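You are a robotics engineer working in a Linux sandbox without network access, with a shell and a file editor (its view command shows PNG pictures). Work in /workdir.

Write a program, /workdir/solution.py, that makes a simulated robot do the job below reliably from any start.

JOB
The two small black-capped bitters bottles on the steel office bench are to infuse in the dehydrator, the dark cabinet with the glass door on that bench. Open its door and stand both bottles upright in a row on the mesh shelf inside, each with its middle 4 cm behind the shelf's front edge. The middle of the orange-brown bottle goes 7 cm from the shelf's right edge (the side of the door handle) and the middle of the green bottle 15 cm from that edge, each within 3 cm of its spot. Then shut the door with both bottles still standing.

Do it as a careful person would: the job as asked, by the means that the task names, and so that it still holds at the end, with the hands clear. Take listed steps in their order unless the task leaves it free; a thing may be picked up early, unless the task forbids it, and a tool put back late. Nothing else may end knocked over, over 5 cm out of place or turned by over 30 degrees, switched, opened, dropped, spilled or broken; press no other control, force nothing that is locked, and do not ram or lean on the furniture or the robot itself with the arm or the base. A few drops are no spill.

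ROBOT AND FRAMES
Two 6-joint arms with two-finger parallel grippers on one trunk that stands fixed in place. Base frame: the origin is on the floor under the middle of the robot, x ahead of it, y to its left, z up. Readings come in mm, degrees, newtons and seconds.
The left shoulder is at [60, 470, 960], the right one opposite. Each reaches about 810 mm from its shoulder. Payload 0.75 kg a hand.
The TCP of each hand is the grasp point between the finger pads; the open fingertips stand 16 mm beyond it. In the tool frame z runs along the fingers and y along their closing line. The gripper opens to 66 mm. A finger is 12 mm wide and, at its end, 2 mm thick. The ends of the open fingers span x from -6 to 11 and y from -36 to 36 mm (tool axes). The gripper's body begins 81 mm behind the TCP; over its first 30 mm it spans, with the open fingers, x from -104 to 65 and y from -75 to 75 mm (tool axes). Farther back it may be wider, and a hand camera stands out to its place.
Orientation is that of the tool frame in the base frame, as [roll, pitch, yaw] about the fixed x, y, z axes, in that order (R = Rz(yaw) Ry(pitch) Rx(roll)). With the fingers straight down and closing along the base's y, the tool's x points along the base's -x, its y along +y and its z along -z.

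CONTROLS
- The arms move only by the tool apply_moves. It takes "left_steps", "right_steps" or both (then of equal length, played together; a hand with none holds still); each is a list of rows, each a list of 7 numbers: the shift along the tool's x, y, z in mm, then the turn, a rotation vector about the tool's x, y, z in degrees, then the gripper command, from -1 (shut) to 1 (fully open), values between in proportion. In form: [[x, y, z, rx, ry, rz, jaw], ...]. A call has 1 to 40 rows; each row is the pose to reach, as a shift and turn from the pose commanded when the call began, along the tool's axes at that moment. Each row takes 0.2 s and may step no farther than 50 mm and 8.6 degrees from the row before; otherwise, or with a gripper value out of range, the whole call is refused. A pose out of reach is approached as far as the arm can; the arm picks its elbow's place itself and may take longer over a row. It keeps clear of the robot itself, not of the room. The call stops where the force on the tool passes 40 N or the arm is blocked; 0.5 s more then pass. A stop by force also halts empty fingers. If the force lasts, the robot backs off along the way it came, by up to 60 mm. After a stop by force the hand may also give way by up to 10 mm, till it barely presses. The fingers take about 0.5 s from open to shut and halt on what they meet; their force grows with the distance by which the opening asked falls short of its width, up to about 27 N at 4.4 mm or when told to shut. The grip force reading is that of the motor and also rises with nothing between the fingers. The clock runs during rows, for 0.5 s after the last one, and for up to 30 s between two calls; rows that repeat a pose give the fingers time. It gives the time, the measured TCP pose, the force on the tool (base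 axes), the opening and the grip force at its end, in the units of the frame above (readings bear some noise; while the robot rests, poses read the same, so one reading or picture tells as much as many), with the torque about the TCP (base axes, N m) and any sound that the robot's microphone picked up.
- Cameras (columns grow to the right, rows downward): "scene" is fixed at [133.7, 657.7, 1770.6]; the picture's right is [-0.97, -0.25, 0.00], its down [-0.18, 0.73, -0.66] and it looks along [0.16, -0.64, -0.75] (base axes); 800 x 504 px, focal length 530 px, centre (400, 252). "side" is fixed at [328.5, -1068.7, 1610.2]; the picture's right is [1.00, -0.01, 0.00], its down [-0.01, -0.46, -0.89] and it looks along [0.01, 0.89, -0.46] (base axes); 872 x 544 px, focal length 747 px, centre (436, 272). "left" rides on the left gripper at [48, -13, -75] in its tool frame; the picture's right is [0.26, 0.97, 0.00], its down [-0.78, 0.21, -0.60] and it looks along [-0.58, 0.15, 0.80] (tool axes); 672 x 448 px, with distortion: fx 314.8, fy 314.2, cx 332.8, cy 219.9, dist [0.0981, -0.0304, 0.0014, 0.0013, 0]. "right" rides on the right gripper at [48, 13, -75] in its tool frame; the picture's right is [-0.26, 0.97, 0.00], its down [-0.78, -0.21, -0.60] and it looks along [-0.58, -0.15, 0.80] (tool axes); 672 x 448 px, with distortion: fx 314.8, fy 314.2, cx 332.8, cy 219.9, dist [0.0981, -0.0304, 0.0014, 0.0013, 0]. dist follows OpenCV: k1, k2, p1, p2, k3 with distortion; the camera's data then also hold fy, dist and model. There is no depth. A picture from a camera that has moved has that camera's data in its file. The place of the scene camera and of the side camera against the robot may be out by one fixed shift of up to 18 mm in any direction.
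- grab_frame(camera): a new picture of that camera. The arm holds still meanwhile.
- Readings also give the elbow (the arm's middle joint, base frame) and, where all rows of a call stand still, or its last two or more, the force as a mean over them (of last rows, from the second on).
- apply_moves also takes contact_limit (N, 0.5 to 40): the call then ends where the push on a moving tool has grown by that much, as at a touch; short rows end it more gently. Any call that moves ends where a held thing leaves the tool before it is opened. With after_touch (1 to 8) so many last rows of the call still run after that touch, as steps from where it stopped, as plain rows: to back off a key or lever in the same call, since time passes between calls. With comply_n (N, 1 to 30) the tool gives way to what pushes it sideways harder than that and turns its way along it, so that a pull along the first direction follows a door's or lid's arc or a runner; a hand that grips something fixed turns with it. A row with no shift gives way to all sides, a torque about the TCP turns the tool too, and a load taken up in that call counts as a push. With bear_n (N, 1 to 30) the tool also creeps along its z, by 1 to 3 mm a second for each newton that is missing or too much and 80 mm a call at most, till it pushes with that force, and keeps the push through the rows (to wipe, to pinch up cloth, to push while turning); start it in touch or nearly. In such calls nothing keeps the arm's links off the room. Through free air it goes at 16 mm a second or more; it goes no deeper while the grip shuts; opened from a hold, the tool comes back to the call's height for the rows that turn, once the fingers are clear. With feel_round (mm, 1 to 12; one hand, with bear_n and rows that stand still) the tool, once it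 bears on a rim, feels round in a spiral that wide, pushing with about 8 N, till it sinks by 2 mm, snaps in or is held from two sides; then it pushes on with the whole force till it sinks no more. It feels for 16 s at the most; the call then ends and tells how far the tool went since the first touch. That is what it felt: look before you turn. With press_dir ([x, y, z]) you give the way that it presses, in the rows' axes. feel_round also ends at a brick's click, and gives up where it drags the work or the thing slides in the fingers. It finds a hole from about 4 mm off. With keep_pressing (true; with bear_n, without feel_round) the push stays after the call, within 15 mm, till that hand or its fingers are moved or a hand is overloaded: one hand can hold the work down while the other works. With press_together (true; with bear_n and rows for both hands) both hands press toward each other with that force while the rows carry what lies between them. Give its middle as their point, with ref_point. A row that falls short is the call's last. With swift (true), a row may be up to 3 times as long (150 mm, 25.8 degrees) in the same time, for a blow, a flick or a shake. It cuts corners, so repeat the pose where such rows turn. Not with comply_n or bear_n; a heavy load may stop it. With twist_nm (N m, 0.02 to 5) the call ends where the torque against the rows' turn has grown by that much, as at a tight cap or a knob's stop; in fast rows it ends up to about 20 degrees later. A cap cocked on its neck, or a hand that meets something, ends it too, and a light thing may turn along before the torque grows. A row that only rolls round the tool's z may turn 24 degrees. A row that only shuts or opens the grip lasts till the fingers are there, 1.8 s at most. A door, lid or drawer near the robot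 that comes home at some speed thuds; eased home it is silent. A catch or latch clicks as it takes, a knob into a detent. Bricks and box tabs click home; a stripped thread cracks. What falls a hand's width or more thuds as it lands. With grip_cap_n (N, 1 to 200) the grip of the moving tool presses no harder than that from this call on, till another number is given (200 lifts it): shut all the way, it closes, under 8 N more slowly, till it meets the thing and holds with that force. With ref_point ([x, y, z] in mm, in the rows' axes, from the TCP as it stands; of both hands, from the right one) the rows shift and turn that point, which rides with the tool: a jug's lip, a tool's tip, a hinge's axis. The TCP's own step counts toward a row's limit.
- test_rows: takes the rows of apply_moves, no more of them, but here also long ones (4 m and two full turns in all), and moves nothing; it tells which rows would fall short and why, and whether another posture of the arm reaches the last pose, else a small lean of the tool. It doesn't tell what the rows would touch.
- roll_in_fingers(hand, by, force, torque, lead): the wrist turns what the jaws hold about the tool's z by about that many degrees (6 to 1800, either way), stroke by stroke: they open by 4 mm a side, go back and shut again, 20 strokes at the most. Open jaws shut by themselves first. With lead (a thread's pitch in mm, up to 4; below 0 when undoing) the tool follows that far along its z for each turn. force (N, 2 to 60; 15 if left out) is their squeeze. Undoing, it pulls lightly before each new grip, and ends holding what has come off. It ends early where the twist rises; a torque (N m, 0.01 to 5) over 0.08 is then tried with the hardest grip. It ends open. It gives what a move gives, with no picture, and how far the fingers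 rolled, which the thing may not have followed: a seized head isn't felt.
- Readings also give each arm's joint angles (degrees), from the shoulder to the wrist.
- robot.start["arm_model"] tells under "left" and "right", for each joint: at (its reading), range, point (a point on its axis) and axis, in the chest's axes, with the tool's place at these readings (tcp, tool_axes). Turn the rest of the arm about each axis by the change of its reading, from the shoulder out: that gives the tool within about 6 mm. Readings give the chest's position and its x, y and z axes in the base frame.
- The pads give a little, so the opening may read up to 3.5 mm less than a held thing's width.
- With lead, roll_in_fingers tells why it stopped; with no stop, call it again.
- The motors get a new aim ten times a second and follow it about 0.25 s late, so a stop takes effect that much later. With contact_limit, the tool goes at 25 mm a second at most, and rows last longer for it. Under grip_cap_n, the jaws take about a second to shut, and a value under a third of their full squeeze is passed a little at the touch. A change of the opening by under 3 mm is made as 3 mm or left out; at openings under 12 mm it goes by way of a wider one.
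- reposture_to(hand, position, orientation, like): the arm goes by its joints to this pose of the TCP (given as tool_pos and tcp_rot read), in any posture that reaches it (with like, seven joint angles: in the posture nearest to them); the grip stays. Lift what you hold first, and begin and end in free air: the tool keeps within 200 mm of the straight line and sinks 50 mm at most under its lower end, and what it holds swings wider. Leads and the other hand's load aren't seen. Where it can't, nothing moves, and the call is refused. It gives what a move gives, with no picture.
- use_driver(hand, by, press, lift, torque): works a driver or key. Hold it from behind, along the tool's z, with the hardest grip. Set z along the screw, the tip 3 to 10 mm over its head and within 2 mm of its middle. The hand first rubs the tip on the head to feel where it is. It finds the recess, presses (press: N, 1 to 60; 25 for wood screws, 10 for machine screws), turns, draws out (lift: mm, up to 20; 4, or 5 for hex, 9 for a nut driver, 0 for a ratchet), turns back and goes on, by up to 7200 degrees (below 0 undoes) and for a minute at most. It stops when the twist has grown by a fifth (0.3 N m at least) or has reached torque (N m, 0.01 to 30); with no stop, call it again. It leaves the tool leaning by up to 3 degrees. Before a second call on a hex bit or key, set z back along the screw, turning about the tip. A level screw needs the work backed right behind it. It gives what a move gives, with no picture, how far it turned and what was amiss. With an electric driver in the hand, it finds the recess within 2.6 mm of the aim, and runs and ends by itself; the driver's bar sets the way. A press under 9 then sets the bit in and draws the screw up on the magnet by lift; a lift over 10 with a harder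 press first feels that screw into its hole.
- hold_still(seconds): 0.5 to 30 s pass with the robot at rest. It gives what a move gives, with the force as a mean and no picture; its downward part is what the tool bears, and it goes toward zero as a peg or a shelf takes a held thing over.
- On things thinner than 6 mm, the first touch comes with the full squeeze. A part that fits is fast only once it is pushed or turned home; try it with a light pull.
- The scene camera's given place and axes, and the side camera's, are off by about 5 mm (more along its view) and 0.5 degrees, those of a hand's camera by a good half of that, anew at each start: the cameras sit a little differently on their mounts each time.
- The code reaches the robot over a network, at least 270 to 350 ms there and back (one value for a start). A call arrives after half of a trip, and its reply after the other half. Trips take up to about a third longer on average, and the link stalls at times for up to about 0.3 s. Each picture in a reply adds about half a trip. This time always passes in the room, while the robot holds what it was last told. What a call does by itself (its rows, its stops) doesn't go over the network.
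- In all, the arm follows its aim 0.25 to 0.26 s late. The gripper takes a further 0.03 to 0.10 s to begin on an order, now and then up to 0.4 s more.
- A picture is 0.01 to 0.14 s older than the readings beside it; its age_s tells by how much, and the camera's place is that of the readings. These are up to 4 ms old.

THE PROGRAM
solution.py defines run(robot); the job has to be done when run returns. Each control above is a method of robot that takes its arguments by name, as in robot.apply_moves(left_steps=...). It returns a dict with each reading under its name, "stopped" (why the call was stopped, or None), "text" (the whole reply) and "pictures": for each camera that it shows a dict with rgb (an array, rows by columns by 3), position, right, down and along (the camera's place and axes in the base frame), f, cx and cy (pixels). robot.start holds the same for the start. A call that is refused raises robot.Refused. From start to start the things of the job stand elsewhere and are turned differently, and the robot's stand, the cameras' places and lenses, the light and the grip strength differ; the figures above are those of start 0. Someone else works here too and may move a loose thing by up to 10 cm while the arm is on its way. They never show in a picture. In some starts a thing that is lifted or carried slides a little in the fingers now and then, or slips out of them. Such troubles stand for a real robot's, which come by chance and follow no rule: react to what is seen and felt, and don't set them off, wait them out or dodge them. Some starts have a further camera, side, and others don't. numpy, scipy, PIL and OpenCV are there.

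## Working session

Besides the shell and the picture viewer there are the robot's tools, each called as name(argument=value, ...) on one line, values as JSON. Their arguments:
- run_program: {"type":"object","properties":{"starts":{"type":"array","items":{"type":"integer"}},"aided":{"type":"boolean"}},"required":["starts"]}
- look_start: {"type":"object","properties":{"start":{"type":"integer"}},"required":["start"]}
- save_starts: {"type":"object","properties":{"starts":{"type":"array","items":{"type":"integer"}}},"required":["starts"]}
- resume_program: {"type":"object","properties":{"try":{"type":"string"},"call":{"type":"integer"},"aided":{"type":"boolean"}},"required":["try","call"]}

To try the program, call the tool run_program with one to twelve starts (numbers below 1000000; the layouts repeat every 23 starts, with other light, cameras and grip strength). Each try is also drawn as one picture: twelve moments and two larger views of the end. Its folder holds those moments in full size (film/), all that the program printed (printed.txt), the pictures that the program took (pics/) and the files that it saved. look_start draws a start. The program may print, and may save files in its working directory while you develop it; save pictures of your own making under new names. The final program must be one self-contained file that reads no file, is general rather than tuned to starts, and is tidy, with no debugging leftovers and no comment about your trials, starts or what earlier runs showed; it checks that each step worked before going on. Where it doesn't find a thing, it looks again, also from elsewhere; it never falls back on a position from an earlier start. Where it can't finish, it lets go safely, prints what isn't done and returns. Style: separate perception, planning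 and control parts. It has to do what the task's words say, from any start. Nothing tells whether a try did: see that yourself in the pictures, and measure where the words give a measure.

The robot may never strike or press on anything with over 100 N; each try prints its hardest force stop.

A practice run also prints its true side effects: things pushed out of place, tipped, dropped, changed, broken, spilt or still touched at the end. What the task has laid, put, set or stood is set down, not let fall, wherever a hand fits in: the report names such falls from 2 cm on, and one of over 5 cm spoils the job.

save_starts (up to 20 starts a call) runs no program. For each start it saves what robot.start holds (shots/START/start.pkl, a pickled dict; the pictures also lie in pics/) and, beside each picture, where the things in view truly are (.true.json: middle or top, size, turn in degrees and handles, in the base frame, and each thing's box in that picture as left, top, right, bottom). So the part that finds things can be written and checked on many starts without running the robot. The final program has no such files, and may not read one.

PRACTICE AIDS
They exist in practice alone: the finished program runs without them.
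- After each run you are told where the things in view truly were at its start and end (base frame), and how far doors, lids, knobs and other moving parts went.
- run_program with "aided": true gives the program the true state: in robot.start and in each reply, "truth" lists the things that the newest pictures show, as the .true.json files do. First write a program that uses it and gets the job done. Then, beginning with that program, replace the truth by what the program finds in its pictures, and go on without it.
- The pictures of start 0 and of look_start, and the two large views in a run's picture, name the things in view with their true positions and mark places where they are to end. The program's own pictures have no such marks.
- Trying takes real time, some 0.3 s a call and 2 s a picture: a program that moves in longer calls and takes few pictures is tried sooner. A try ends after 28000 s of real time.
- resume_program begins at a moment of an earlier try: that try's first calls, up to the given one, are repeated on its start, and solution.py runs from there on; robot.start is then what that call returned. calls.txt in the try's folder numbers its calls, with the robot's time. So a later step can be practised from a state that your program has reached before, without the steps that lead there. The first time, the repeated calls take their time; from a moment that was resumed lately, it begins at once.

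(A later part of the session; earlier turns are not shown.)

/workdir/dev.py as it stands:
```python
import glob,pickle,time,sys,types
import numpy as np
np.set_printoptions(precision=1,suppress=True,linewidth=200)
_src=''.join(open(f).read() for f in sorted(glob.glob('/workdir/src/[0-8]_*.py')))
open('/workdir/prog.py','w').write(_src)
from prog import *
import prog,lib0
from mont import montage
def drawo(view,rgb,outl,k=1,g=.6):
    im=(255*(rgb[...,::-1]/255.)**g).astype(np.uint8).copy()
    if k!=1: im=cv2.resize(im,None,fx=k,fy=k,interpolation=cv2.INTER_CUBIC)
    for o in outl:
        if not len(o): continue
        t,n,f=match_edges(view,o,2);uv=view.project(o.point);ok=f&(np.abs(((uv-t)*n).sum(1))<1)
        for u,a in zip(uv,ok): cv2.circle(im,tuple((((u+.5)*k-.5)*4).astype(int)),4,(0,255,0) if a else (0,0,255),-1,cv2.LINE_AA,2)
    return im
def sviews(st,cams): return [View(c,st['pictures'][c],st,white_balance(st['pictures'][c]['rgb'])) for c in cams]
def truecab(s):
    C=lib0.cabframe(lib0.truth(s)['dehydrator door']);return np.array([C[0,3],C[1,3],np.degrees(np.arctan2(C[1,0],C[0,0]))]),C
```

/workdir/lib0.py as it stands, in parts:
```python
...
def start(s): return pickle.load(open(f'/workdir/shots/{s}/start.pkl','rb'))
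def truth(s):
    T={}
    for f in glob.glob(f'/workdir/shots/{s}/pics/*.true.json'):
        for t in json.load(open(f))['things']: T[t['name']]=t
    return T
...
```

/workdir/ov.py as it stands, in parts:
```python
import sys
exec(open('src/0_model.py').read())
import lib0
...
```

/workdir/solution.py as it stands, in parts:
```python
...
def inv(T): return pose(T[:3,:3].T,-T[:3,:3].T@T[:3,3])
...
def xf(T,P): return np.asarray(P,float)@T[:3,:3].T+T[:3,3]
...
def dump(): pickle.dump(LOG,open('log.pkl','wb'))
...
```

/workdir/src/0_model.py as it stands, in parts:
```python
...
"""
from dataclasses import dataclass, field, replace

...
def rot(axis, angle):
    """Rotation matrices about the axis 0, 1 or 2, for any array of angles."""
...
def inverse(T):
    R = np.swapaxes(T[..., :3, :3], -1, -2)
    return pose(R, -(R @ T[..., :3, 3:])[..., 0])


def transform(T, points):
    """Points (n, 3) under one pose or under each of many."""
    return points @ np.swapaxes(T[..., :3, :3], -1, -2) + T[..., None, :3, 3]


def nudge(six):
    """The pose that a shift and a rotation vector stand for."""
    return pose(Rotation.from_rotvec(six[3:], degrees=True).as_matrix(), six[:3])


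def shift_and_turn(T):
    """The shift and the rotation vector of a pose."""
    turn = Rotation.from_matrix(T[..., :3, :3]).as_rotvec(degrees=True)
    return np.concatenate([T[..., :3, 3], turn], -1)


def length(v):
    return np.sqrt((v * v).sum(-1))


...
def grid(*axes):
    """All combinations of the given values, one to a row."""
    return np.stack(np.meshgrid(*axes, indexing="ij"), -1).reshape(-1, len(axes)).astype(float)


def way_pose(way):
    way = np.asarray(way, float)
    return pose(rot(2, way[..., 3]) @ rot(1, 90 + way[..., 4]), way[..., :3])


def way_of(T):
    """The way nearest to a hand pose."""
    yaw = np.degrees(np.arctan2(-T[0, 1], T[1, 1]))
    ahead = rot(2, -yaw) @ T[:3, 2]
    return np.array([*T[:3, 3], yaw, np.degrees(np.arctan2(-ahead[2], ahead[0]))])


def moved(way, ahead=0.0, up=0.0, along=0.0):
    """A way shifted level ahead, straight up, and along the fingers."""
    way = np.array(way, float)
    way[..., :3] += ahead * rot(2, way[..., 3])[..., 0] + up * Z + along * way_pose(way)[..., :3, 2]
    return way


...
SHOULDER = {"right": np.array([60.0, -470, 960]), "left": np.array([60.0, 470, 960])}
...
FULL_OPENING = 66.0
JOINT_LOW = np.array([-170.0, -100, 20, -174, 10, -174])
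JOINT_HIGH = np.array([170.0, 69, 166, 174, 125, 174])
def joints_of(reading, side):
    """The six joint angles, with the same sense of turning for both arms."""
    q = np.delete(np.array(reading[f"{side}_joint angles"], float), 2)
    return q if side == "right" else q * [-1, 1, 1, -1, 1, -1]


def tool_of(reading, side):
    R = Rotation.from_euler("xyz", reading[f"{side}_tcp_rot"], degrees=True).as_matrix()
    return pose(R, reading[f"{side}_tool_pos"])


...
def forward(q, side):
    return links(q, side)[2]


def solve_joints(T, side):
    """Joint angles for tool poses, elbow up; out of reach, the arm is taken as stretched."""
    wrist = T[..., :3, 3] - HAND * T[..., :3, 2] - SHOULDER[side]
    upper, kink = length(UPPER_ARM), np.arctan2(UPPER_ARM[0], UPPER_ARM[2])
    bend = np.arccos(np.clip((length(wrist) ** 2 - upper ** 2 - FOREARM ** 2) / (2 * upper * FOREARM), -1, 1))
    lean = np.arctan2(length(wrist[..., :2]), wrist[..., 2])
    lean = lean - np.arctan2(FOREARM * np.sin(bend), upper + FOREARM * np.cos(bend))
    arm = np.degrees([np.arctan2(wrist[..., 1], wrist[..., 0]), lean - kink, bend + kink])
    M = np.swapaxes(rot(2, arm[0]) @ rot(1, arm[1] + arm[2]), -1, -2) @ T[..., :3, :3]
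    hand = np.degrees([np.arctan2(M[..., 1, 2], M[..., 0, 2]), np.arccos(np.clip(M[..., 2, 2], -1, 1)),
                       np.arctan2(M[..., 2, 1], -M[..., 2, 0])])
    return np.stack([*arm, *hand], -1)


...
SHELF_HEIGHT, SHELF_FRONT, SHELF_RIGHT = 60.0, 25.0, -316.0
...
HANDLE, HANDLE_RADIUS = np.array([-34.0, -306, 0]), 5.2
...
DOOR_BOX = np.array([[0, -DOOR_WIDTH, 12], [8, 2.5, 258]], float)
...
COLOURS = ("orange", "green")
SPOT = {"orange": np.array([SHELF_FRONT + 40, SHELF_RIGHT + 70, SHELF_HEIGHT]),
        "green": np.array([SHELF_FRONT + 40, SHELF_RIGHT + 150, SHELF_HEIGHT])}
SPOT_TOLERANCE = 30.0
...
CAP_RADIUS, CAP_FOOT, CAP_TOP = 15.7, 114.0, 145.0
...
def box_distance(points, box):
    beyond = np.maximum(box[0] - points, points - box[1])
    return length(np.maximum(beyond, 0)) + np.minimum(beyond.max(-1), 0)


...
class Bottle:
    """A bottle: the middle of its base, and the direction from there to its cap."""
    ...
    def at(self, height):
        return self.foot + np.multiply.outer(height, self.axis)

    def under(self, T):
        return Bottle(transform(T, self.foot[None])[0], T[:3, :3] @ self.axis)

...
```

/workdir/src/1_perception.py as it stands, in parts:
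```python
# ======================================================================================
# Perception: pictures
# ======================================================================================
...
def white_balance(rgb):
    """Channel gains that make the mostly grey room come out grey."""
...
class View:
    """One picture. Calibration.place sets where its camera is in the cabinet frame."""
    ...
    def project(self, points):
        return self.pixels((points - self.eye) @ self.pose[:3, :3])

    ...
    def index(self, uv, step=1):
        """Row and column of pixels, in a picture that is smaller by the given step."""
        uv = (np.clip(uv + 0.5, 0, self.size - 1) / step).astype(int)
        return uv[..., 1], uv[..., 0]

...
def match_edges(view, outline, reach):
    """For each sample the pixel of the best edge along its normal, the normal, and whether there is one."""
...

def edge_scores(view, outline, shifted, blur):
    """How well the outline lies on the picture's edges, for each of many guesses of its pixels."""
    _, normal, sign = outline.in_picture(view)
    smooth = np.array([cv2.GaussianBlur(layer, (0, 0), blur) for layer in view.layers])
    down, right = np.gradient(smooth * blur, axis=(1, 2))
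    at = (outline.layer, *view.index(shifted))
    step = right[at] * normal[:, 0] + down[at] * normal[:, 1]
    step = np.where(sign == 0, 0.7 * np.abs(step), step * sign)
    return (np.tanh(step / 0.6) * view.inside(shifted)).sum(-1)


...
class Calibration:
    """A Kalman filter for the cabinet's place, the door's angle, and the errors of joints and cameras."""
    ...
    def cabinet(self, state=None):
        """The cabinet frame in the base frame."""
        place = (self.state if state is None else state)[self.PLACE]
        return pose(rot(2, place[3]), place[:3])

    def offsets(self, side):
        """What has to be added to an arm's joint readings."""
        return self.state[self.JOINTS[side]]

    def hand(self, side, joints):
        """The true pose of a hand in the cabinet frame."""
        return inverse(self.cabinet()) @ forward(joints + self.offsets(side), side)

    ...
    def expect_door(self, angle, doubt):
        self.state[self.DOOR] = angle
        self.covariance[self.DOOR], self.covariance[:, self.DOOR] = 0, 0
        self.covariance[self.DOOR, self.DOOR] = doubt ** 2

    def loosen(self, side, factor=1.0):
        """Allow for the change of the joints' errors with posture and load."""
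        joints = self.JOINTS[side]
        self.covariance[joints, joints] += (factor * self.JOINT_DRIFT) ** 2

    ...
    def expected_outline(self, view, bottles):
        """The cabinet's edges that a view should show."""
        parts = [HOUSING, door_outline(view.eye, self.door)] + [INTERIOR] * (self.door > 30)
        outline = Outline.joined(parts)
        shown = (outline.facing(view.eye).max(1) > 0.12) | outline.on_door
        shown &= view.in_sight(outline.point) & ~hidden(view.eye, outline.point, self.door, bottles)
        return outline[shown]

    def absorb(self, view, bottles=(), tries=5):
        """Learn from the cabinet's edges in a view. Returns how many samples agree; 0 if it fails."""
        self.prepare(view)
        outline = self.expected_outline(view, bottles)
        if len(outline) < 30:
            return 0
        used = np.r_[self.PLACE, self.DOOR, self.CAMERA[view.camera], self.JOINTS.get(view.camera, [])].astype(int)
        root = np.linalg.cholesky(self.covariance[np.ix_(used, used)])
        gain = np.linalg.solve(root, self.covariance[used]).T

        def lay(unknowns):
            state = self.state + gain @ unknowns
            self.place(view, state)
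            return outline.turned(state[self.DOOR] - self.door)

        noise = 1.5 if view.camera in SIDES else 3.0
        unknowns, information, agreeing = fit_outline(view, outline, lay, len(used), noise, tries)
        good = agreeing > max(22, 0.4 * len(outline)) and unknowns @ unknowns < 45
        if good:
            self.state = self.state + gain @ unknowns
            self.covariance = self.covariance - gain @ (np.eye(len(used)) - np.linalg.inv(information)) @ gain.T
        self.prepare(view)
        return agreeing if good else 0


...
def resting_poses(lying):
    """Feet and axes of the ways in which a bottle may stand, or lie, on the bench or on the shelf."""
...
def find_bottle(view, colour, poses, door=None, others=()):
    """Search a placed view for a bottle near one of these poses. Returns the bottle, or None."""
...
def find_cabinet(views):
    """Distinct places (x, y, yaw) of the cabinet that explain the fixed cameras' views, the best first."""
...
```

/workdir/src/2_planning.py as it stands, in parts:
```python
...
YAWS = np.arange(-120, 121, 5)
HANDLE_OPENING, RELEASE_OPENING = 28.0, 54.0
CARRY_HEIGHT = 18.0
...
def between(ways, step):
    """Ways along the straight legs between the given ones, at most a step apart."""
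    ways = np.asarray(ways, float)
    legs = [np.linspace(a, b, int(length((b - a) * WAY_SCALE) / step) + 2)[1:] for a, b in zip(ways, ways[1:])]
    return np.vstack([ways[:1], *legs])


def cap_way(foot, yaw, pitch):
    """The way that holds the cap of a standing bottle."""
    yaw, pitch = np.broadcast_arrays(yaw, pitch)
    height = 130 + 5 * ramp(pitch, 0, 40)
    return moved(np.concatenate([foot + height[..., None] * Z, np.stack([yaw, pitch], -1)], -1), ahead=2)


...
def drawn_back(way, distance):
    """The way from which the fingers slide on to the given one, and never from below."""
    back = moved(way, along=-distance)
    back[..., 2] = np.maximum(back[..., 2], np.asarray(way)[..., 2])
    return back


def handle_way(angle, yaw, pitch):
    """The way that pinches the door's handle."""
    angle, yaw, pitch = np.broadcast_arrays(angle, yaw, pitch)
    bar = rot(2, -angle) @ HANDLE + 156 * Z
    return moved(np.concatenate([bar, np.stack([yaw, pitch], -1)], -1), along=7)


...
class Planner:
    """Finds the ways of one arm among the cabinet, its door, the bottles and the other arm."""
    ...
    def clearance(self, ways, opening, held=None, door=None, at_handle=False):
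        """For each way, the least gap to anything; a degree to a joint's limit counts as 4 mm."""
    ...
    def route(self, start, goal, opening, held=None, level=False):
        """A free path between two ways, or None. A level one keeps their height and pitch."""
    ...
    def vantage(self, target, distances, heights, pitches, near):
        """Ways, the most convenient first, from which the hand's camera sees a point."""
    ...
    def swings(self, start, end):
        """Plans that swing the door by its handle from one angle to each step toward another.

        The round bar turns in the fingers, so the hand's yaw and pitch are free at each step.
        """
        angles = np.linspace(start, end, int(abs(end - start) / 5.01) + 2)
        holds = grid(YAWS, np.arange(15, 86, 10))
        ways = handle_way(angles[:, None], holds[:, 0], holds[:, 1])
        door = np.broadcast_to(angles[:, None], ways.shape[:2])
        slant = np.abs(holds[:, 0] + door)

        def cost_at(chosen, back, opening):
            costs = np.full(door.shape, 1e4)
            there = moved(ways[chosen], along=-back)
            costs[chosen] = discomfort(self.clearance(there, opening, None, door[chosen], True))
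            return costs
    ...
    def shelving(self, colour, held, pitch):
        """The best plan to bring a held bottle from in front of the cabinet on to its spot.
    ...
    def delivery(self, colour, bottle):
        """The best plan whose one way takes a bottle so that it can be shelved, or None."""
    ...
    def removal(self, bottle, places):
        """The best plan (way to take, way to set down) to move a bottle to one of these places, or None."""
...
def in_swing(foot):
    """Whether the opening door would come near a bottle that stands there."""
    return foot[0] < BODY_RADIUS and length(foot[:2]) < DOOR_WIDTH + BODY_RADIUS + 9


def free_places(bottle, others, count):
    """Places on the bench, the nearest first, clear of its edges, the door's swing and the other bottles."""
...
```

```bash
cd /workdir; python - <<'E'
s=open('src/1_perception.py').read()
s=s.replace('''def edge_scores(''','''def agreement(view, outline):
    """The share of an outline's samples that lie on edges of the picture."""
    if not len(outline):
        return 0.0
    target, normal, found = match_edges(view, outline, 2.5)
    miss = ((view.project(outline.point) - target) * normal).sum(1)
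    return (found * np.exp(-(miss / 1.3) ** 2)).sum() / (len(outline) + 8)


def edge_scores(''')
s=s.replace('''    def absorb(self, view''','''    def door_agreement(self, view, bottles):
        """How well the part of the door that moves the most matches a view."""
        outline = self.expected_outline(view, bottles)
        return agreement(view, outline[outline.on_door & (length(outline.point[:, :2]) > 100)])

    def find_door(self, view, bottles):
        """Fit the door's angle in a view: near the expected one, else anywhere. Tells if it worked."""
        trial = deepcopy(self)
        trial.expect_door(self.door, 3)
        if not trial.absorb(view, bottles) or trial.door_agreement(view, bottles) < 0.4:
            def merit(angle):
                trial.state[self.DOOR] = angle
                return trial.door_agreement(view, bottles)

            trial.expect_door(max(np.arange(0, 105.1, 0.5), key=merit), 1)
            if not trial.absorb(view, bottles) or trial.door_agreement(view, bottles) < 0.5:
                return False
        self.expect_door(trial.door, 0.4)
        return True

    def absorb(self, view''')
open('src/1_perception.py','w').write(s)
s=open('src/0_model.py').read()
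s=s.replace('from dataclasses','from copy import deepcopy\nfrom dataclasses')
open('src/0_model.py','w').write(s)
s=open('src/2_planning.py').read()
s=s.replace('''        holds = grid(YAWS, np.arange(15, 86, 10))
''','''        shoulder = transform(inverse(self.calibration.cabinet()), SHOULDER[self.side][None])
        centres, radii = np.vstack([self.other_arm[0], shoulder]), np.r_[self.other_arm[1], 70]
        room = (box_distance(centres @ rot(2, -angles), DOOR_BOX) - radii).min(1) > 20
        angles = angles[:max(1, np.cumprod(room).sum())]
        holds = grid(YAWS, np.arange(15, 86, 10))
''')
open('src/2_planning.py','w').write(s)
E
cat > src/3_control.py <<'E'


# ======================================================================================
# Control: the arms
# ======================================================================================

FAST, STEADY, SLOW = 26.0, 16.0, 8.0    # mm to a row


class Setback(Exception):
    """A step went wrong in a way that another try may mend."""


class Trouble(Exception):
    """The job cannot be finished."""


class Station:
    """What the parts share: the robot, its latest readings, and the calibration."""

    def __init__(self, robot):
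        self.robot, self.reading, self.calibration = robot, robot.start, None
        self.gains = {name: white_balance(picture["rgb"]) for name, picture in robot.start["pictures"].items()}
        self.fixed_cameras = [name for name in ("scene", "side") if name in self.gains]

    def view(self, camera):
        picture = self.robot.grab_frame(camera=camera)["pictures"][camera]
        gains = self.gains.setdefault(camera, white_balance(picture["rgb"]))
        return View(camera, picture, self.reading, gains)


class Arm:
    """Moves one hand through ways, making up for the joints' offsets, friction and sag."""

    FRICTION = np.array([0.35, 0.75, 0.6, 0.3, 0.3, 0.3])

    def __init__(self, station, side):
        self.station, self.side = station, side
        self.jaw = 1.0
        self._take_stock()

    def _take_stock(self):
        """Start afresh from the measured pose, as the robot does after a stop."""
        self.aim = tool_of(self.station.reading, self.side)
        self.lead, self.bias = np.zeros(6), np.zeros(6)

    @property
    def joints(self):
        return joints_of(self.station.reading, self.side)

    @property
    def opening(self):
        return self.station.reading[f"{self.side}_grip_width"]

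    @property
    def pose(self):
        return self.station.calibration.hand(self.side, self.joints)

    @property
    def way(self):
        return way_of(self.pose)

    def _joints_for(self, ways):
        calibration = self.station.calibration
        return solve_joints(calibration.cabinet() @ way_pose(ways), self.side) - calibration.offsets(self.side)

    def _send(self, targets, **options):
        """Command a series of joint angles. Returns why the robot stopped, or None."""
        poses, last = [], solve_joints(self.aim, self.side)
        for q in np.clip(targets, JOINT_LOW - 0.5, JOINT_HIGH + 0.5):
            step = shift_and_turn(inverse(forward(last, self.side)) @ forward(q, self.side))
            count = int(max(length(step[:3]) / 42, length(step[3:]) / 7, np.abs(q - last).max() / 9)) + 1
            poses += list(forward(np.linspace(last, q, count + 1)[1:], self.side))
            last = q
        for first in range(0, len(poses), 40):
            batch = np.array(poses[first:first + 40])
            rows = np.c_[shift_and_turn(inverse(self.aim) @ batch), np.full(len(batch), self.jaw)]
            reply = self.station.robot.apply_moves(**{f"{self.side}_steps": rows.tolist()}, **options)
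            self.station.reading, self.aim = reply, batch[-1]
            astray = length(tool_of(reply, self.side)[:3, 3] - self.aim[:3, 3]) > 45
            if reply["stopped"] or astray or "out of reach" in reply["text"]:
                self._take_stock()
                return reply["stopped"] or "the hand fell short"
        return None

    def attempt(self, ways, pace, **options):
        """Go through ways from where the hand is. Returns why the robot stopped, or None."""
        ways = between([self.way, *ways], pace)
        ways = np.vstack([ways[0], np.average(ways[:2], 0, (2, 1)), ways[1:-1],
                          np.average(ways[-2:], 0, (1, 3)), ways[-1]])
        q, targets = self._joints_for(ways), []
        for now, change in zip(q[1:], np.diff(q, axis=0)):
            self.lead = np.clip(self.lead + 3 * change, -self.FRICTION, self.FRICTION)
            targets.append(now + self.lead + self.bias)
        return self._send(targets, **options)

    def follow(self, ways, pace):
        stopped = self.attempt(ways, pace)
        if stopped:
            raise Setback(f"the {self.side} arm was stopped: {stopped}")

    def settle(self, way, tolerance=2.0):
        """Correct what is left between the hand and a way that it has gone to."""
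        for _ in range(4):
            miss = self._joints_for(way) - self.joints
            if length(self.pose[:3, 3] - way[:3]) < tolerance and np.abs(miss).max() < 1.2:
                return
            active = np.abs(miss) > 0.1
            self.bias = np.clip(self.bias + miss * active, -3, 3)
            self.lead = np.where(active, np.sign(miss) * self.FRICTION, self.lead)
            stopped = self._send([self._joints_for(way) + self.lead + self.bias] * 2)
            if stopped:
                raise Setback(f"the {self.side} arm was stopped: {stopped}")

    def go(self, ways, pace, tolerance=2.0):
        self.follow(ways, pace)
        self.settle(ways[-1], tolerance)

    def set_opening(self, opening):
        """Open or shut the fingers where the hand is."""
        self.jaw = 2 * opening / FULL_OPENING - 1
        rows = [[0, 0, 0, 0, 0, 0, self.jaw]] * 3
        self.station.reading = self.station.robot.apply_moves(**{f"{self.side}_steps": rows})
        if self.station.reading["stopped"]:
            self._take_stock()


# ======================================================================================
# Control: the job
# ======================================================================================

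FRONT = np.array([0.0, -200, 170])
FRONT_VIEWS = (np.array([-270.0, -190, 270, 0, 40]), np.array([-200.0, -290, 250, 25, 35]))
REST = np.array([220.0, 0, 210])    # from the shoulder, fingers down
STAND_OFF = 75.0


def other_side(side):
    return SIDES[1 - SIDES.index(side)]


class Job:
    def __init__(self, robot):
        self.station = Station(robot)
        self.arms = {side: Arm(self.station, side) for side in SIDES}
        self.bottles = {}           # at rest, in the cabinet frame
        self.held = None            # colour, and bottle in the tool frame
        self.arm = None
        self.surveyed = set()
        self.undone = ["the door is not opened", *(f"the {c} bottle is not on its spot" for c in COLOURS),
                       "the door is not shut again"]

    @property
    def calibration(self):
        return self.station.calibration

    def do(self):
        self.find_dehydrator()
        self.persist(self.open_door, 4)
        self.persist(self.shelve_bottles, 8)
        self.persist(self.shut_door, 4)

    def persist(self, step, tries):
        for _ in range(tries):
            try:
                return step()
            except Setback as setback:
                print(f"Setback: {setback}.")
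                self.let_go()
        raise Trouble("too many setbacks")

    # ---- looking ----

    def obstacles(self, but=None):
        bottles = [bottle for colour, bottle in self.bottles.items() if colour != but]
        if self.held and self.held[0] != but:
            bottles.append(self.held[1].under(self.arm.pose))
        return bottles

    def look(self, camera):
        """A placed view. Those of the hands improve the calibration."""
        view = self.station.view(camera)
        if camera in SIDES:
            self.calibration.loosen(camera)
            view.support = self.calibration.absorb(view, self.obstacles())
        else:
            view.support = deepcopy(self.calibration).absorb(view, self.obstacles())
        return view

    def spot(self, view, colour):
        """Search a view for a bottle, and note where it is."""
        for lying in (False, True):
            bottle = find_bottle(view, colour, resting_poses(lying), self.calibration.door, self.obstacles(colour))
            if bottle:
                self.bottles[colour] = bottle
                return True
        return False

    def review(self, colours):
        """Look for bottles with the fixed cameras. Returns the colours that they do not show."""
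        missing = list(colours)
        for camera in self.station.fixed_cameras:
            if missing:
                view = self.look(camera)
                missing = [colour for colour in missing if not self.spot(view, colour)]
        return missing

    def locate(self, colours):
        """Find bottles, with the hand's camera from several sides if the fixed ones do not show them."""
        missing = self.review(colours)
        targets = [self.bottles[colour].at(100) for colour in missing if colour in self.bottles]
        for target in targets + [[-90, -390, 100], [-20, -200, 100], [-120, -250, 50], [60, -410, 100]]:
            if missing and self.go_to_vantage(np.array(target, float), self.arm.way):
                view = self.look(self.arm.side)
                missing = self.review([colour for colour in missing if not self.spot(view, colour)])
        if missing:
            raise Trouble(f"the {missing[0]} bottle is nowhere to be seen")

    def measure_door(self):
        """The door's angle, from the hand's camera in front of the cabinet or else from a fixed one."""
        for near in FRONT_VIEWS:
            cameras = [self.arm.side] * self.go_to_vantage(FRONT, near) + self.station.fixed_cameras
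            for camera in cameras:
                view = self.station.view(camera)
                self.calibration.loosen(self.arm.side)
                if self.calibration.find_door(view, self.obstacles()):
                    if camera in SIDES:
                        self.calibration.absorb(view, self.obstacles())
                    return self.calibration.door
        raise Setback("the door's angle could not be seen")

    # ---- getting about ----

    def planner(self, side=None):
        """A planner for an arm, with the other one where it is, or at rest if it would have to make room."""
        side = side or self.arm.side
        other = self.arms[other_side(side)]
        joints = other.joints if self.arm and side == self.arm.side else self.rest_joints(other.side)
        balls = self.calibration.arm(other.side, joints, FULL_OPENING)
        return Planner(self.calibration, side, self.calibration.door, list(self.bottles.values()), balls)

    def rest_joints(self, side):
        return solve_joints(pose(rot(1, 180), SHOULDER[side] + REST), side)

    def travel(self, goal):
        """Take the empty hand to a way. Tells whether there was a route."""
        path = self.planner().route(self.arm.way, goal, self.arm.opening)
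        if path:
            self.arm.follow(path[1:], FAST)
        return bool(path)

    def go_to_vantage(self, target, near):
        self.arm.jaw = 1.0
        ways = self.planner().vantage(target, (210, 270, 330), (250, 290), (35, 45), near)
        return any(self.travel(way) for way in ways[:3])

    def park(self, side):
        arm, working = self.arms[side], self.arm
        rest = way_of(self.calibration.hand(side, self.rest_joints(side)))
        if length(arm.way[:3] - rest[:3]) > 60:
            self.arm = arm
            self.travel(rest)
            self.arm = working

    def engage(self, side):
        """Make an arm the working one. Tells whether its camera has seen the cabinet."""
        if self.arm is not self.arms[side]:
            self.park(other_side(side))
            self.arm = self.arms[side]
        if side not in self.surveyed:
            for near in FRONT_VIEWS:
                if self.go_to_vantage(FRONT, near) and self.look(side).support:
                    self.surveyed.add(side)
        return side in self.surveyed

    def best_plan(self, make):
        """The plan of the working arm, or that of the other one if the working arm has none."""
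        for side in (self.arm.side, other_side(self.arm.side)):
            plan = make(self.planner(side))
            if plan:
                return plan
        return None

    def let_go(self):
        """Set down what the hand holds, open it, and draw it back."""
        if self.arm is None:
            return
        if self.held and self.arm.opening > CAP_RADIUS:
            foot = self.held[1].under(self.arm.pose)
            self.set_down(moved(self.arm.way, up=SHELF_HEIGHT * foot.on_shelf - foot.foot[2]))
        self.held = None
        if self.arm.jaw < -0.9:
            self.arm.set_opening(RELEASE_OPENING if self.arm.opening > CAP_RADIUS else HANDLE_OPENING)
        back = drawn_back(self.arm.way, 50)
        now, then = self.planner().clearance([self.arm.way, back], self.arm.opening)
        if then > min(now, 10):
            self.arm.attempt([back], SLOW)

    # ---- the cabinet and its door ----

    def find_dehydrator(self):
        for _ in range(2):
            views = [self.station.view(camera) for camera in self.station.fixed_cameras]
            for place in find_cabinet(views)[:3]:
                self.station.calibration, self.bottles, self.arm = Calibration(*place), {}, None
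                self.review(COLOURS)
                choice = self.choose_opening()
                if choice and self.engage(choice.side):
                    self.wanted_angle = choice.angles[-1]
                    return
            for side in SIDES:
                self.park(side)
        raise Trouble("the dehydrator was not found within reach")

    def choose_opening(self):
        """The arm that opens the door, and how far: so that both bottles can then be shelved with ease."""
        bottles = dict(self.bottles)
        for colour, bottle in self.bottles.items():
            if in_swing(bottle.foot):
                places = free_places(bottle, [other for other in bottles.values() if other is not bottle], 1)
                bottles[colour] = Bottle(places[0]) if places else bottle
        planners = {side: replace(self.planner(side), bottles=list(bottles.values())) for side in SIDES}

        def shelving_cost(side, angle):
            cost = 0.0
            for colour in COLOURS:
                bottle = bottles.get(colour, Bottle(np.array([-100.0, -400, 0])))
                plan = replace(planners[side], door=angle, bottles=[bottle]).delivery(colour, bottle)
                cost += plan.cost if plan else 100
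            return cost

        options = []
        for side in SIDES:
            swings = [plan for plan in planners[side].swings(0, 102) if plan.angles[-1] > 55]
            options += swings[3:-1:3] + swings[-1:]
        costs = {(side, angle): shelving_cost(side, angle)
                 for side in SIDES for angle in {plan.angles[-1] for plan in options}}

        def merit(plan):
            angle = plan.angles[-1]
            return 0.15 * plan.cost + min(costs[plan.side, angle], costs[other_side(plan.side), angle] + 2)

        return min(options, key=merit, default=None)

    def swing_door(self, angle, press=0.0, before=None):
        """Take the handle and swing the door to an angle, and then further by press."""
        def swing(planner):
            plans = planner.swings(max(planner.door, 0), angle)
            return plans[-1] if plans and abs(plans[-1].angles[-1] - angle) < (11 if angle else 1) else None

        plan = self.best_plan(swing)
        if not plan:
            raise Setback("no arm can swing the door")
        self.engage(plan.side)
        arm = self.arm
        self.approach(moved(plan.ways[0], along=-60), HANDLE_OPENING)
        self.look(arm.side)
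        ways = handle_way(np.r_[self.calibration.door, plan.angles[1:]], *plan.ways[:, 3:].T)
        arm.go([moved(ways[0], along=-40)], SLOW)
        arm.go([ways[0]], SLOW)
        if before:
            before()
        arm.set_opening(0)
        if not 4 < arm.opening < 15:
            raise Setback("the fingers missed the handle")
        ways[-1] = handle_way(plan.angles[-1] - press, *ways[-1, 3:])
        stopped = arm.attempt(ways[1:-1], STEADY) or arm.attempt(ways[-1:], SLOW / 2)
        bar = moved(arm.way, along=-7)
        turned = np.degrees(np.arctan2(HANDLE[1], HANDLE[0]) - np.arctan2(bar[1], bar[0]))
        self.calibration.expect_door(np.clip((turned + 90) % 360 - 90, 0, 105), 2)
        if stopped or arm.opening < 4:
            print(f"The door may not have followed: {stopped or 'the handle left the fingers'}.")
        arm.set_opening(HANDLE_OPENING)
        arm.follow([moved(arm.way, along=-60)], SLOW)
        return self.measure_door()

    def approach(self, way, opening):
        self.arm.set_opening(opening)
        if not self.travel(way):
            raise Setback("there is no free route")
        self.arm.settle(way, 3)

    def open_door(self):
        self.locate(COLOURS)
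        for colour in COLOURS:
            if in_swing(self.bottles[colour].foot):
                self.move_aside(colour)

        def check_swing():
            self.review(COLOURS)
            if any(in_swing(bottle.foot) for bottle in self.bottles.values()):
                raise Setback("a bottle stands in the door's way")

        if self.swing_door(self.wanted_angle, before=check_swing) < self.wanted_angle - 12:
            raise Setback("the door is not open far enough")

    def shut_door(self):
        if self.swing_door(0, press=0.7) > 1.2:
            raise Setback("the door is still ajar")

    # ---- the bottles ----

    def sight(self, colour):
        """Check with the hand's camera that a bottle stands where it is thought to, and refine its place."""
        view, bottle = self.look(self.arm.side), self.bottles[colour]
        seen = bottle
        for doubt in (4, 2):
            seen, share = track_bottle(view, colour, seen, [doubt, doubt, 2], self.calibration.door, self.obstacles(colour))
        if share < 0.4 or length(seen.foot - bottle.foot) > 15:
            self.spot(view, colour)
            raise Setback(f"the {colour} bottle is not where it was")
        self.bottles[colour] = seen
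        return seen

    def pick_up(self, colour, way):
        arm = self.arm
        self.approach(drawn_back(way, STAND_OFF), FULL_OPENING)
        way = cap_way(self.sight(colour).foot, *way[3:])
        arm.go([drawn_back(way, 35)], SLOW)
        self.look(arm.side)
        arm.go([way], SLOW)
        self.look(arm.side)
        arm.set_opening(0)
        if not 25 < arm.opening < 36:
            raise Setback(f"the fingers missed the {colour} bottle's cap")
        held = self.bottles.pop(colour).under(inverse(arm.pose))
        self.held = colour, held
        self.look(arm.side)
        self.unloaded_bias = arm.bias.copy()
        arm.go([moved(way, up=CARRY_HEIGHT)], SLOW, 3)
        self.look(arm.side)

    def carry(self, goal):
        path = self.planner().carry(self.arm.way, goal, self.held[1])
        if not path:
            raise Setback("there is no free route for the bottle")
        self.arm.go(path[1:], STEADY, 3)

    def set_down(self, way):
        """Lower the held bottle until it stands, and open the fingers."""
        arm, (colour, held) = self.arm, self.held
        arm.attempt([moved(way, up=8)], SLOW)
        self.look(arm.side)
        arm.attempt([moved(way, up=-8)], 2, contact_limit=8)
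        self.look(arm.side)
        bottle = held.under(arm.pose)
        arm.set_opening(RELEASE_OPENING)
        arm.bias = self.unloaded_bias
        self.held = None
        self.bottles[colour] = Bottle(np.r_[bottle.foot[:2], SHELF_HEIGHT * bottle.on_shelf])
        self.look(arm.side)

    def move_aside(self, colour):
        bottle = self.bottles[colour]
        places = free_places(bottle, self.obstacles(colour), 4)
        plan = self.best_plan(lambda planner: planner.removal(bottle, places))
        if not plan:
            raise Setback(f"the {colour} bottle cannot be moved aside")
        self.engage(plan.side)
        self.pick_up(colour, plan.ways[0])
        self.carry(moved(plan.ways[1], up=CARRY_HEIGHT))
        self.set_down(plan.ways[1])
        self.arm.follow([drawn_back(self.arm.way, STAND_OFF)], SLOW)
        self.sight(colour)

    def in_place(self, colour):
        bottle = self.bottles.get(colour)
        return bool(bottle) and bottle.upright and length(bottle.foot - SPOT[colour]) < SPOT_TOLERANCE - 6

    def shelve(self, colour, plan):
        self.engage(plan.side)
        arm, pitch = self.arm, plan.ways[0, 4]
        self.pick_up(colour, plan.ways[0])
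        ways = self.planner().shelving(colour, self.held[1], pitch).ways
        if ways is None:
            raise Setback("there is no way into the cabinet")
        self.carry(ways[0])
        self.look(arm.side)
        arm.go(ways[1:2], STEADY)
        self.look(arm.side)
        arm.settle(ways[1])
        arm.go(ways[2:3], SLOW, 3)
        self.look(arm.side)
        self.set_down(ways[3])
        arm.follow([moved(arm.way, ahead=-130)], SLOW)
        self.sight(colour)

    def shelve_bottles(self):
        for _ in range(4):
            waiting = [colour for colour in COLOURS if not self.in_place(colour)]
            if not waiting:
                return
            self.locate(waiting)
            for colour in waiting:
                plan = self.best_plan(lambda planner: planner.delivery(colour, self.bottles[colour]))
                if plan:
                    self.shelve(colour, plan)
                    break
            else:
                self.move_aside(waiting[0])
        raise Setback("the bottles are not in place")


def run(robot):
    job = Job(robot)
    try:
        job.do()
        print("Done: both bottles stand on their spots and the door is shut.")
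    except (Trouble, Setback, robot.Refused) as trouble:
        job.let_go()
        print(f"Not done, because {trouble}.")
E
cat > src/9_debug.py <<'E'


# ---------------- development logging ----------------
import pickle as _pk, time as _tm, traceback as _tb
np.set_printoptions(precision=1, suppress=True, linewidth=200)
_LOG, _J = [], {}
_trace = open('trace.txt', 'w')
def _p(*a): print(*a, file=_trace, flush=True)
class _Proxy:
    def __init__(s, r): s._r = r; s.start = r.start; s.Refused = r.Refused; s.n = 0; s.pic = 0
    def __getattr__(s, name):
        f = getattr(s._r, name)
        def call(**kw):
            r = f(**kw); s.n += 1
            e = {k: v for k, v in r.items() if k != 'pictures'}
            if r.get('pictures'):
                e['pictures'] = {c: {**p, 'rgb': cv2.imencode('.png', p['rgb'])[1]} for c, p in r['pictures'].items()}
            _LOG.append((s.n, name, kw, e))
            return r
        return call
def _wrap(cls, name, after=None, before=None):
    f = getattr(cls, name)
    def g(self, *a, **k):
        if before: before(self, *a, **k)
        t = _tm.process_time(); r = f(self, *a, **k)
        if after: after(self, r, _tm.process_time() - t, *a, **k)
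        return r
    setattr(cls, name, g)
def _sent(arm, r, t, targets, **o):
    R = arm.station.reading; s = arm.side
    _p(f"  #{_J['r'].n} t={R['clock']:.0f} {s[0]} n={len(targets)} way", arm.way, 'lag', (targets[-1] - arm.joints).round(2).tolist(), 'bias', arm.bias.round(1).tolist(), 'F', R[s + '_force'], 'w', arm.opening, r or '', R.get('heard') or '')
def _absorbed(c, r, t, view, bottles=(), tries=5):
    if 'job' not in _J or _J['job'].calibration is None: return
    d = ''
    if view.camera in SIDES: d = (c.hand(view.camera, view.joints[view.camera])[:3, 3] - _J['h0']), c.offsets(view.camera)
    _p(f"  #{_J['r'].n} see {view.camera} {r:.0f}/{len(c.expected_outline(view, bottles))} door {c.door:.1f}", *d)
    _LOG.append((_J['r'].n, 'absorb', view.camera, deepcopy((_J['c0'], c, _J['job'].bottles, _J['job'].held))))
def _pre(c, view, *a, **k):
    _J['c0'] = deepcopy(c)
    if view.camera in SIDES: _J['h0'] = c.hand(view.camera, view.joints[view.camera])[:3, 3]
_wrap(Arm, '_send', _sent)
_wrap(Arm, 'set_opening', lambda a, r, t, o: _p(f"  #{_J['r'].n} jaw {o:.0f} -> {a.opening} way", a.way, a.station.reading['stopped'] or '', a.station.reading.get('heard') or ''))
_wrap(Arm, 'attempt', lambda a, r, t, w, *x, **k: _p('      miss', a.way - w[-1]))
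_wrap(Calibration, 'absorb', _absorbed, _pre)
_wrap(Job, 'spot', lambda j, r, t, v, c: _p('    spot', v.camera, c, r and (j.bottles[c].foot, j.bottles[c].axis)))
_wrap(Job, 'choose_opening', lambda j, r, t: _p('choose', r and (r.side, r.angles[-1]), '%.0fs' % t))
for _n in [n for n in ('open_door', 'shut_door', 'swing_door', 'pick_up', 'carry', 'set_down', 'move_aside', 'shelve', 'let_go', 'park', 'measure_door', 'locate', 'stand_up', 'adjust') if hasattr(Job, n)]:
    _wrap(Job, _n, None, lambda j, *a, _n=_n, **k: _p(_n.upper(), *[x for x in a if not isinstance(x, Plan)]))
_track = track_bottle
def track_bottle(view, colour, bottle, *a, **k):
    r = _track(view, colour, bottle, *a, **k)
    if view.camera in SIDES: _p('    track', colour, r[0].foot, (r[0].axis * 57.3)[:2], 'by', r[0].foot - bottle.foot, '%.2f' % r[1])
    return r
_init = Job.__init__
def _jinit(self, robot): _init(self, robot); _J['job'] = self
Job.__init__ = _jinit
_sinit = Setback.__init__
Setback.__init__ = lambda s, *a: (_p('!! SETBACK', *a), _sinit(s, *a))[1]
_run = run
def run(robot):
    _J['r'] = _Proxy(robot)
    try: _run(_J['r'])
    except Exception: _tb.print_exc(); _p(_tb.format_exc()); print(_tb.format_exc())
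    finally:
        j = _J['job']; print('END', {c: b.foot for c, b in j.bottles.items()}, 'calls', _J['r'].n, 'clock', j.station.reading['clock'])
        def plain(x):
            if isinstance(x, Calibration): return ('cal', x.state, x.covariance)
            if isinstance(x, Bottle): return ('bottle', x.foot, x.axis)
            if isinstance(x, dict): return {k: plain(v) for k, v in x.items()}
            if isinstance(x, (tuple, list)): return type(x)(plain(v) for v in x)
            return x
        _pk.dump((plain(_LOG), j.station.gains), open('log.pkl', 'wb'))
E
cat > build.sh <<'E'
cd /workdir
if [ "$1" = final ]; then cat src/[0-8]_*.py > solution.py; else cat src/[0-9]_*.py > solution.py; fi
python -m py_compile solution.py && wc -l solution.py
E
sh build.sh
cat > fake.py <<'E'
"""Kinematic stand-in for the robot, with perception replaced by the truth: finds plain bugs and planning dead ends."""
from dev import *
NAME={'orange':'orange bitters bottle','green':'celery bitters bottle'}
class Fake:
    class Refused(Exception): pass
    def __init__(s,st,cab,B):
        s.start=st;s.r=dict(st);s.cmd={k:tool_of(st,k) for k in SIDES};s.cab=cab;s.B=B;s.held=None;s.door=0;s.t=0;s.n=0;s.low=99;s.cal=Calibration(*cab)
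    def grab_frame(s,camera): return {'pictures':s.start['pictures']}
    def apply_moves(s,**kw):
        side='right' if 'right_steps' in kw else 'left';rows=np.array(kw[side+'_steps']);assert len(rows)<=40
        P=[s.cmd[side]]+[s.cmd[side]@nudge(r[:6]) for r in rows]
        for a,b in zip(P,P[1:]):
            d=shift_and_turn(inverse(a)@b);assert length(d[:3])<=50 and length(d[3:])<=8.6,d
        s.cmd[side]=T=P[-1];q=solve_joints(T,side);s.t+=.2*len(rows)+.8;s.n+=1
        r=dict(s.r);r['stopped']=None;r['text']='';r['clock']=s.t
        r[side+'_tool_pos']=T[:3,3];r[side+'_tcp_rot']=Rotation.from_matrix(T[:3,:3]).as_euler('xyz',degrees=True)
        r[side+'_joint angles']=np.insert(q if side=='right' else q*[-1,1,1,-1,1,-1],2,0)
        H=inverse(s.cal.cabinet())@T;w=(rows[-1,6]+1)*33
        if s.held=='door':
            bar=moved(way_of(H),along=-7);s.door=float(np.clip((np.degrees(np.arctan2(HANDLE[1],HANDLE[0])-np.arctan2(bar[1],bar[0]))+90)%360-90,0,105))
        elif s.held: s.B[s.held[0]]=s.held[1].under(H)
        if w>1:
            if s.held and s.held!='door':
                b=s.B[s.held[0]]
                s.B[s.held[0]]=Bottle(np.r_[b.foot[:2],60*(b.foot[2]>30)])
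            s.held=None
        elif not s.held:
            if length(H[:3,3]-rot(2,-s.door)@HANDLE-156*Z)<18: s.held='door'
            for c,b in s.B.items():
                if length(H[:3,3]-b.at(131))<14: s.held=(c,b.under(inverse(H)))
        r[side+'_grip_width']=w if w>1 else 0 if not s.held else 9 if s.held=='door' else 30
        if 'contact_limit' in kw: r['stopped']='touch'
        s.r=r;return r
def play(st,cab,B,verbose=False):
    prog.Arm.FRICTION=np.zeros(6)
    F=Fake(st,cab,B)
    class V:
        def __init__(s,camera,*a): s.camera=camera;s.support=100
    prog.View=V;prog.find_cabinet=lambda v:[cab]
    Calibration.absorb=lambda *a,**k:100
    def fd(c,v,b): c.expect_door(F.door,.4);return True
    Calibration.find_door=fd
    prog.find_bottle=lambda v,c,*a,**k:deepcopy(F.B[c])
    prog.track_bottle=lambda v,c,*a,**k:(deepcopy(F.B[c]),.8)
    if hasattr(prog,'track_held'): prog.track_held=lambda v,c,*a,**k:(deepcopy(F.B[c]),.8)
    steps=[]
    class J(Job): pass
    for n in ('pick_up','move_aside','swing_door','park','stand_up','adjust'):
        if hasattr(Job,n):
            def w(self,*a,_n=n,**k):
                steps.append(_n[:5]+':'+(self.arm.side[0] if self.arm else ''))
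                return getattr(Job,_n)(self,*a,**k)
            setattr(J,n,w)
    prog.Job=J;t0=time.time()
    try: prog.run(F)
    finally: prog.Job=Job
    print('   ',' '.join(s for s in steps if s[:4]!='park'),'| cpu %.0f clock %.0f calls %d door %.1f'%(time.time()-t0,F.t,F.n,F.door),[b.foot.round().tolist() for b in F.B.values()],flush=True)
def layout(s):
    st=lib0.start(s);t,C=truecab(s);T=lib0.truth(s)
    return st,t,{c:Bottle(lib0.xf(lib0.inv(C),[*T[NAME[c]]['centre'][:2],900])) for c in COLOURS}
if __name__=='__main__':
    for s in map(int,sys.argv[1:]):
        print('==',s,end=' ');play(*layout(s))
E
export OMP_NUM_THREADS=1 OPENBLAS_NUM_THREADS=1; (python fake.py 0 1 6 > v/s1.txt 2>&1 &  sleep 1; python fake.py 13 9 10 > v/s2.txt 2>&1; wait); cat v/s1.txt v/s2.txt
```

```text
1819 solution.py
== 0 Done: both bottles stand on their spots and the door is shut.
    swing:r pick_:r pick_:r swing:r | cpu 13 clock 133 calls 48 door 0.0 [[74.0, -250.0, 60.0], [74.0, -161.0, 60.0]]
== 1 Done: both bottles stand on their spots and the door is shut.
    move_:r pick_:r move_:r pick_:r swing:r pick_:r pick_:r swing:r | cpu 20 clock 188 calls 70 door 0.0 [[74.0, -250.0, 60.0], [74.0, -161.0, 60.0]]
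== 6 Not done, because the dehydrator was not found within reach.
     | cpu 6 clock 3 calls 1 door 0.0 [[-161.0, -339.0, 0.0], [-32.0, -364.0, 0.0]]
== 13 Done: both bottles stand on their spots and the door is shut.
    move_:l pick_:r swing:r pick_:l pick_:l swing:l | cpu 18 clock 212 calls 67 door 0.0 [[74.0, -250.0, 60.0], [74.0, -161.0, 60.0]]
== 9 Done: both bottles stand on their spots and the door is shut.
    swing:r pick_:r pick_:r swing:r | cpu 14 clock 139 calls 49 door 0.0 [[74.0, -250.0, 60.0], [74.0, -161.0, 60.0]]
== 10 Done: both bottles stand on their spots and the door is shut.
    move_:r pick_:r swing:r pick_:r pick_:r swing:r | cpu 16 clock 163 calls 59 door 0.0 [[74.0, -250.0, 60.0], [74.0, -161.0, 60.0]]
```

run_program(starts=[0,3])

```text
start 0: the program ran to its end; ended at 243 s after 129 calls; force stops 2, the hardest at 45 N; side effects: celery bitters was dropped, not set down; celery bitters bottle was let fall 6 cm into its place; picture: runs/005_start0/film.png
truly, at the start (base frame, mm): dehydrator door middle [539.0, -53.0, 1034.0], turned to 0.0 degrees (shut 0.0, open 105.0); orange bitters bottle middle [390.0, -260.0, 972.0], turned 90.0 degrees; celery bitters bottle middle [498.0, -264.0, 972.0], turned 11.0 degrees; dehydrator dry key middle [531.0, -150.0, 1195.0], slid to -0.0 (shut 0.0, open 4.0); tip cup middle [457.0, 430.0, 935.0], turned 170.0 degrees; two-unit coin middle [457.0, 446.0, 905.0], turned -137.0 degrees; fifty-cent coin middle [471.0, 422.0, 905.0], turned 63.0 degrees; orange slice middle [450.0, 600.0, 903.0], turned 90.0 degrees; orange slice middle [447.0, -20.0, 903.0], turned -114.0 degrees; coin counter switch middle [574.0, 300.0, 985.0], turned to -0.0 degrees (shut 0.0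, open 44.0)
truly, at the end (base frame, mm): dehydrator door middle [375.0, 62.0, 1034.0], turned to 72.7 degrees (shut 0.0, open 105.0); orange bitters bottle middle [611.0, -138.0, 1036.0], turned 92.0 degrees; celery bitters bottle middle [502.0, -37.0, 972.0], turned -69.0 degrees; orange slice middle [421.0, -18.0, 903.0], turned -112.0 degrees; dehydrator dry key middle [531.0, -150.0, 1195.0], slid to -0.0 (shut 0.0, open 4.0); tip cup middle [457.0, 430.0, 935.0], turned 170.0 degrees; two-unit coin middle [457.0, 446.0, 905.0], turned -137.0 degrees; fifty-cent coin middle [471.0, 422.0, 905.0], turned 63.0 degrees; orange slice middle [450.0, 600.0, 903.0], turned 90.0 degrees; coin counter switch middle [574.0, 300.0, 985.0], turned to -0.0 degrees (shut 0.0, open 44.0); dehydrator tray middle [702.0, -50.0, 963.0], slid to -0.0 (shut 0.0, open 220.0)
truly, parts that move: dehydrator door turns from 0 (shut) to 105 (open) degrees: 0 at the start, 0 to 72.7 on the way, 72.7 at the end; dehydrator dry key slides from 0 (shut) to 4 (open) mm: -0 at the start, -0 to -0 on the way, -0 at the end; coin counter switch turns from 0 (shut) to 44 (open) degrees: -0 at the start, -0 to -0 on the way, -0 at the end; dehydrator tray slides from 0 (shut) to 220 (open) mm: 0 at the start, 0 to 0.1 on the way, -0 at the end; dehydrator fan turns from 0 (shut) to 360 (open) degrees: 0 at the start, 0 to 0 on the way, 0 at the end
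Setback: the orange bottle is not where it was.
Setback: the right arm was stopped: stopped in row 10 (right hand): the force on the tool passed its limit at 45 N (the readings are from after the stop); the commanded pose is now the measured one.
Setback: the green bottle is not where it was.
Setback: the green bottle is not where it was.
Setback: the green bottle is not where it was.
Setback: the green bottle is not where it was.
Setback: the green bottle is not where it was.
Setback: the green bottle is not where it was.
Not done, because too many setbacks.
END {'orange': array([  73.1, -252.4,   60. ]), 'green': array([ -34.7, -151.7,    0.4])} calls 129 clock 242.4

start 3: the program ran to its end; ended at 276 s after 152 calls; force stops 0; side effects: celery bitters tipped; picture: runs/005_start3/film.png
truly, at the start (base frame, mm): dehydrator door middle [539.0, -3.0, 1034.0], turned to 0.0 degrees (shut 0.0, open 105.0); orange bitters bottle middle [381.0, -253.0, 972.0], turned 177.0 degrees; celery bitters bottle middle [499.0, -218.0, 972.0], turned 85.0 degrees; dehydrator dry key middle [531.0, -100.0, 1195.0], slid to -0.0 (shut 0.0, open 4.0); tip cup middle [457.0, 468.0, 935.0], turned 170.0 degrees; two-unit coin middle [457.0, 484.0, 905.0], turned -137.0 degrees; fifty-cent coin middle [471.0, 460.0, 905.0], turned 63.0 degrees; orange slice middle [450.0, 650.0, 903.0], turned 90.0 degrees; coin counter switch middle [574.0, 350.0, 985.0], turned to -0.0 degrees (shut 0.0, open 44.0); orange slice middle [447.0, 30.0, 903.0], turned -114.0 degrees
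truly, at the end (base frame, mm): dehydrator door middle [539.0, -3.0, 1034.0], turned to 0.0 degrees (shut 0.0, open 105.0); orange bitters bottle middle [610.0, -89.0, 1036.0], turned 176.0 degrees; celery bitters bottle middle [631.0, 5.0, 1002.0], turned 93.0 degrees; tip cup middle [457.0, 468.0, 935.0], turned 170.0 degrees; dehydrator dry key middle [531.0, -100.0, 1195.0], slid to -0.0 (shut 0.0, open 4.0); two-unit coin middle [457.0, 484.0, 905.0], turned -137.0 degrees; fifty-cent coin middle [471.0, 460.0, 905.0], turned 63.0 degrees; orange slice middle [447.0, 30.0, 903.0], turned -114.0 degrees; orange slice middle [450.0, 650.0, 903.0], turned 90.0 degrees; coin counter switch middle [574.0, 350.0, 985.0], turned to -0.0 degrees (shut 0.0, open 44.0)
truly, parts that move: dehydrator door turns from 0 (shut) to 105 (open) degrees: 0 at the start, 0 to 73 on the way, 0 at the end; dehydrator dry key slides from 0 (shut) to 4 (open) mm: -0 at the start, -0 to -0 on the way, -0 at the end; coin counter switch turns from 0 (shut) to 44 (open) degrees: -0 at the start, -0 to -0 on the way, -0 at the end; dehydrator tray slides from 0 (shut) to 220 (open) mm: 0 at the start, 0 to 0 on the way, 0 at the end; dehydrator fan turns from 0 (shut) to 360 (open) degrees: 0 at the start, 0 to 0 on the way, 0 at the end
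Setback: the orange bottle is not where it was.
Setback: the green bottle is not where it was.
Setback: the right arm was stopped: the hand fell short.
Done: both bottles stand on their spots and the door is shut.
END {'orange': array([  72.9, -252.7,   60. ]), 'green': array([  72.2, -163. ,   60. ])} calls 152 clock 275.1
```

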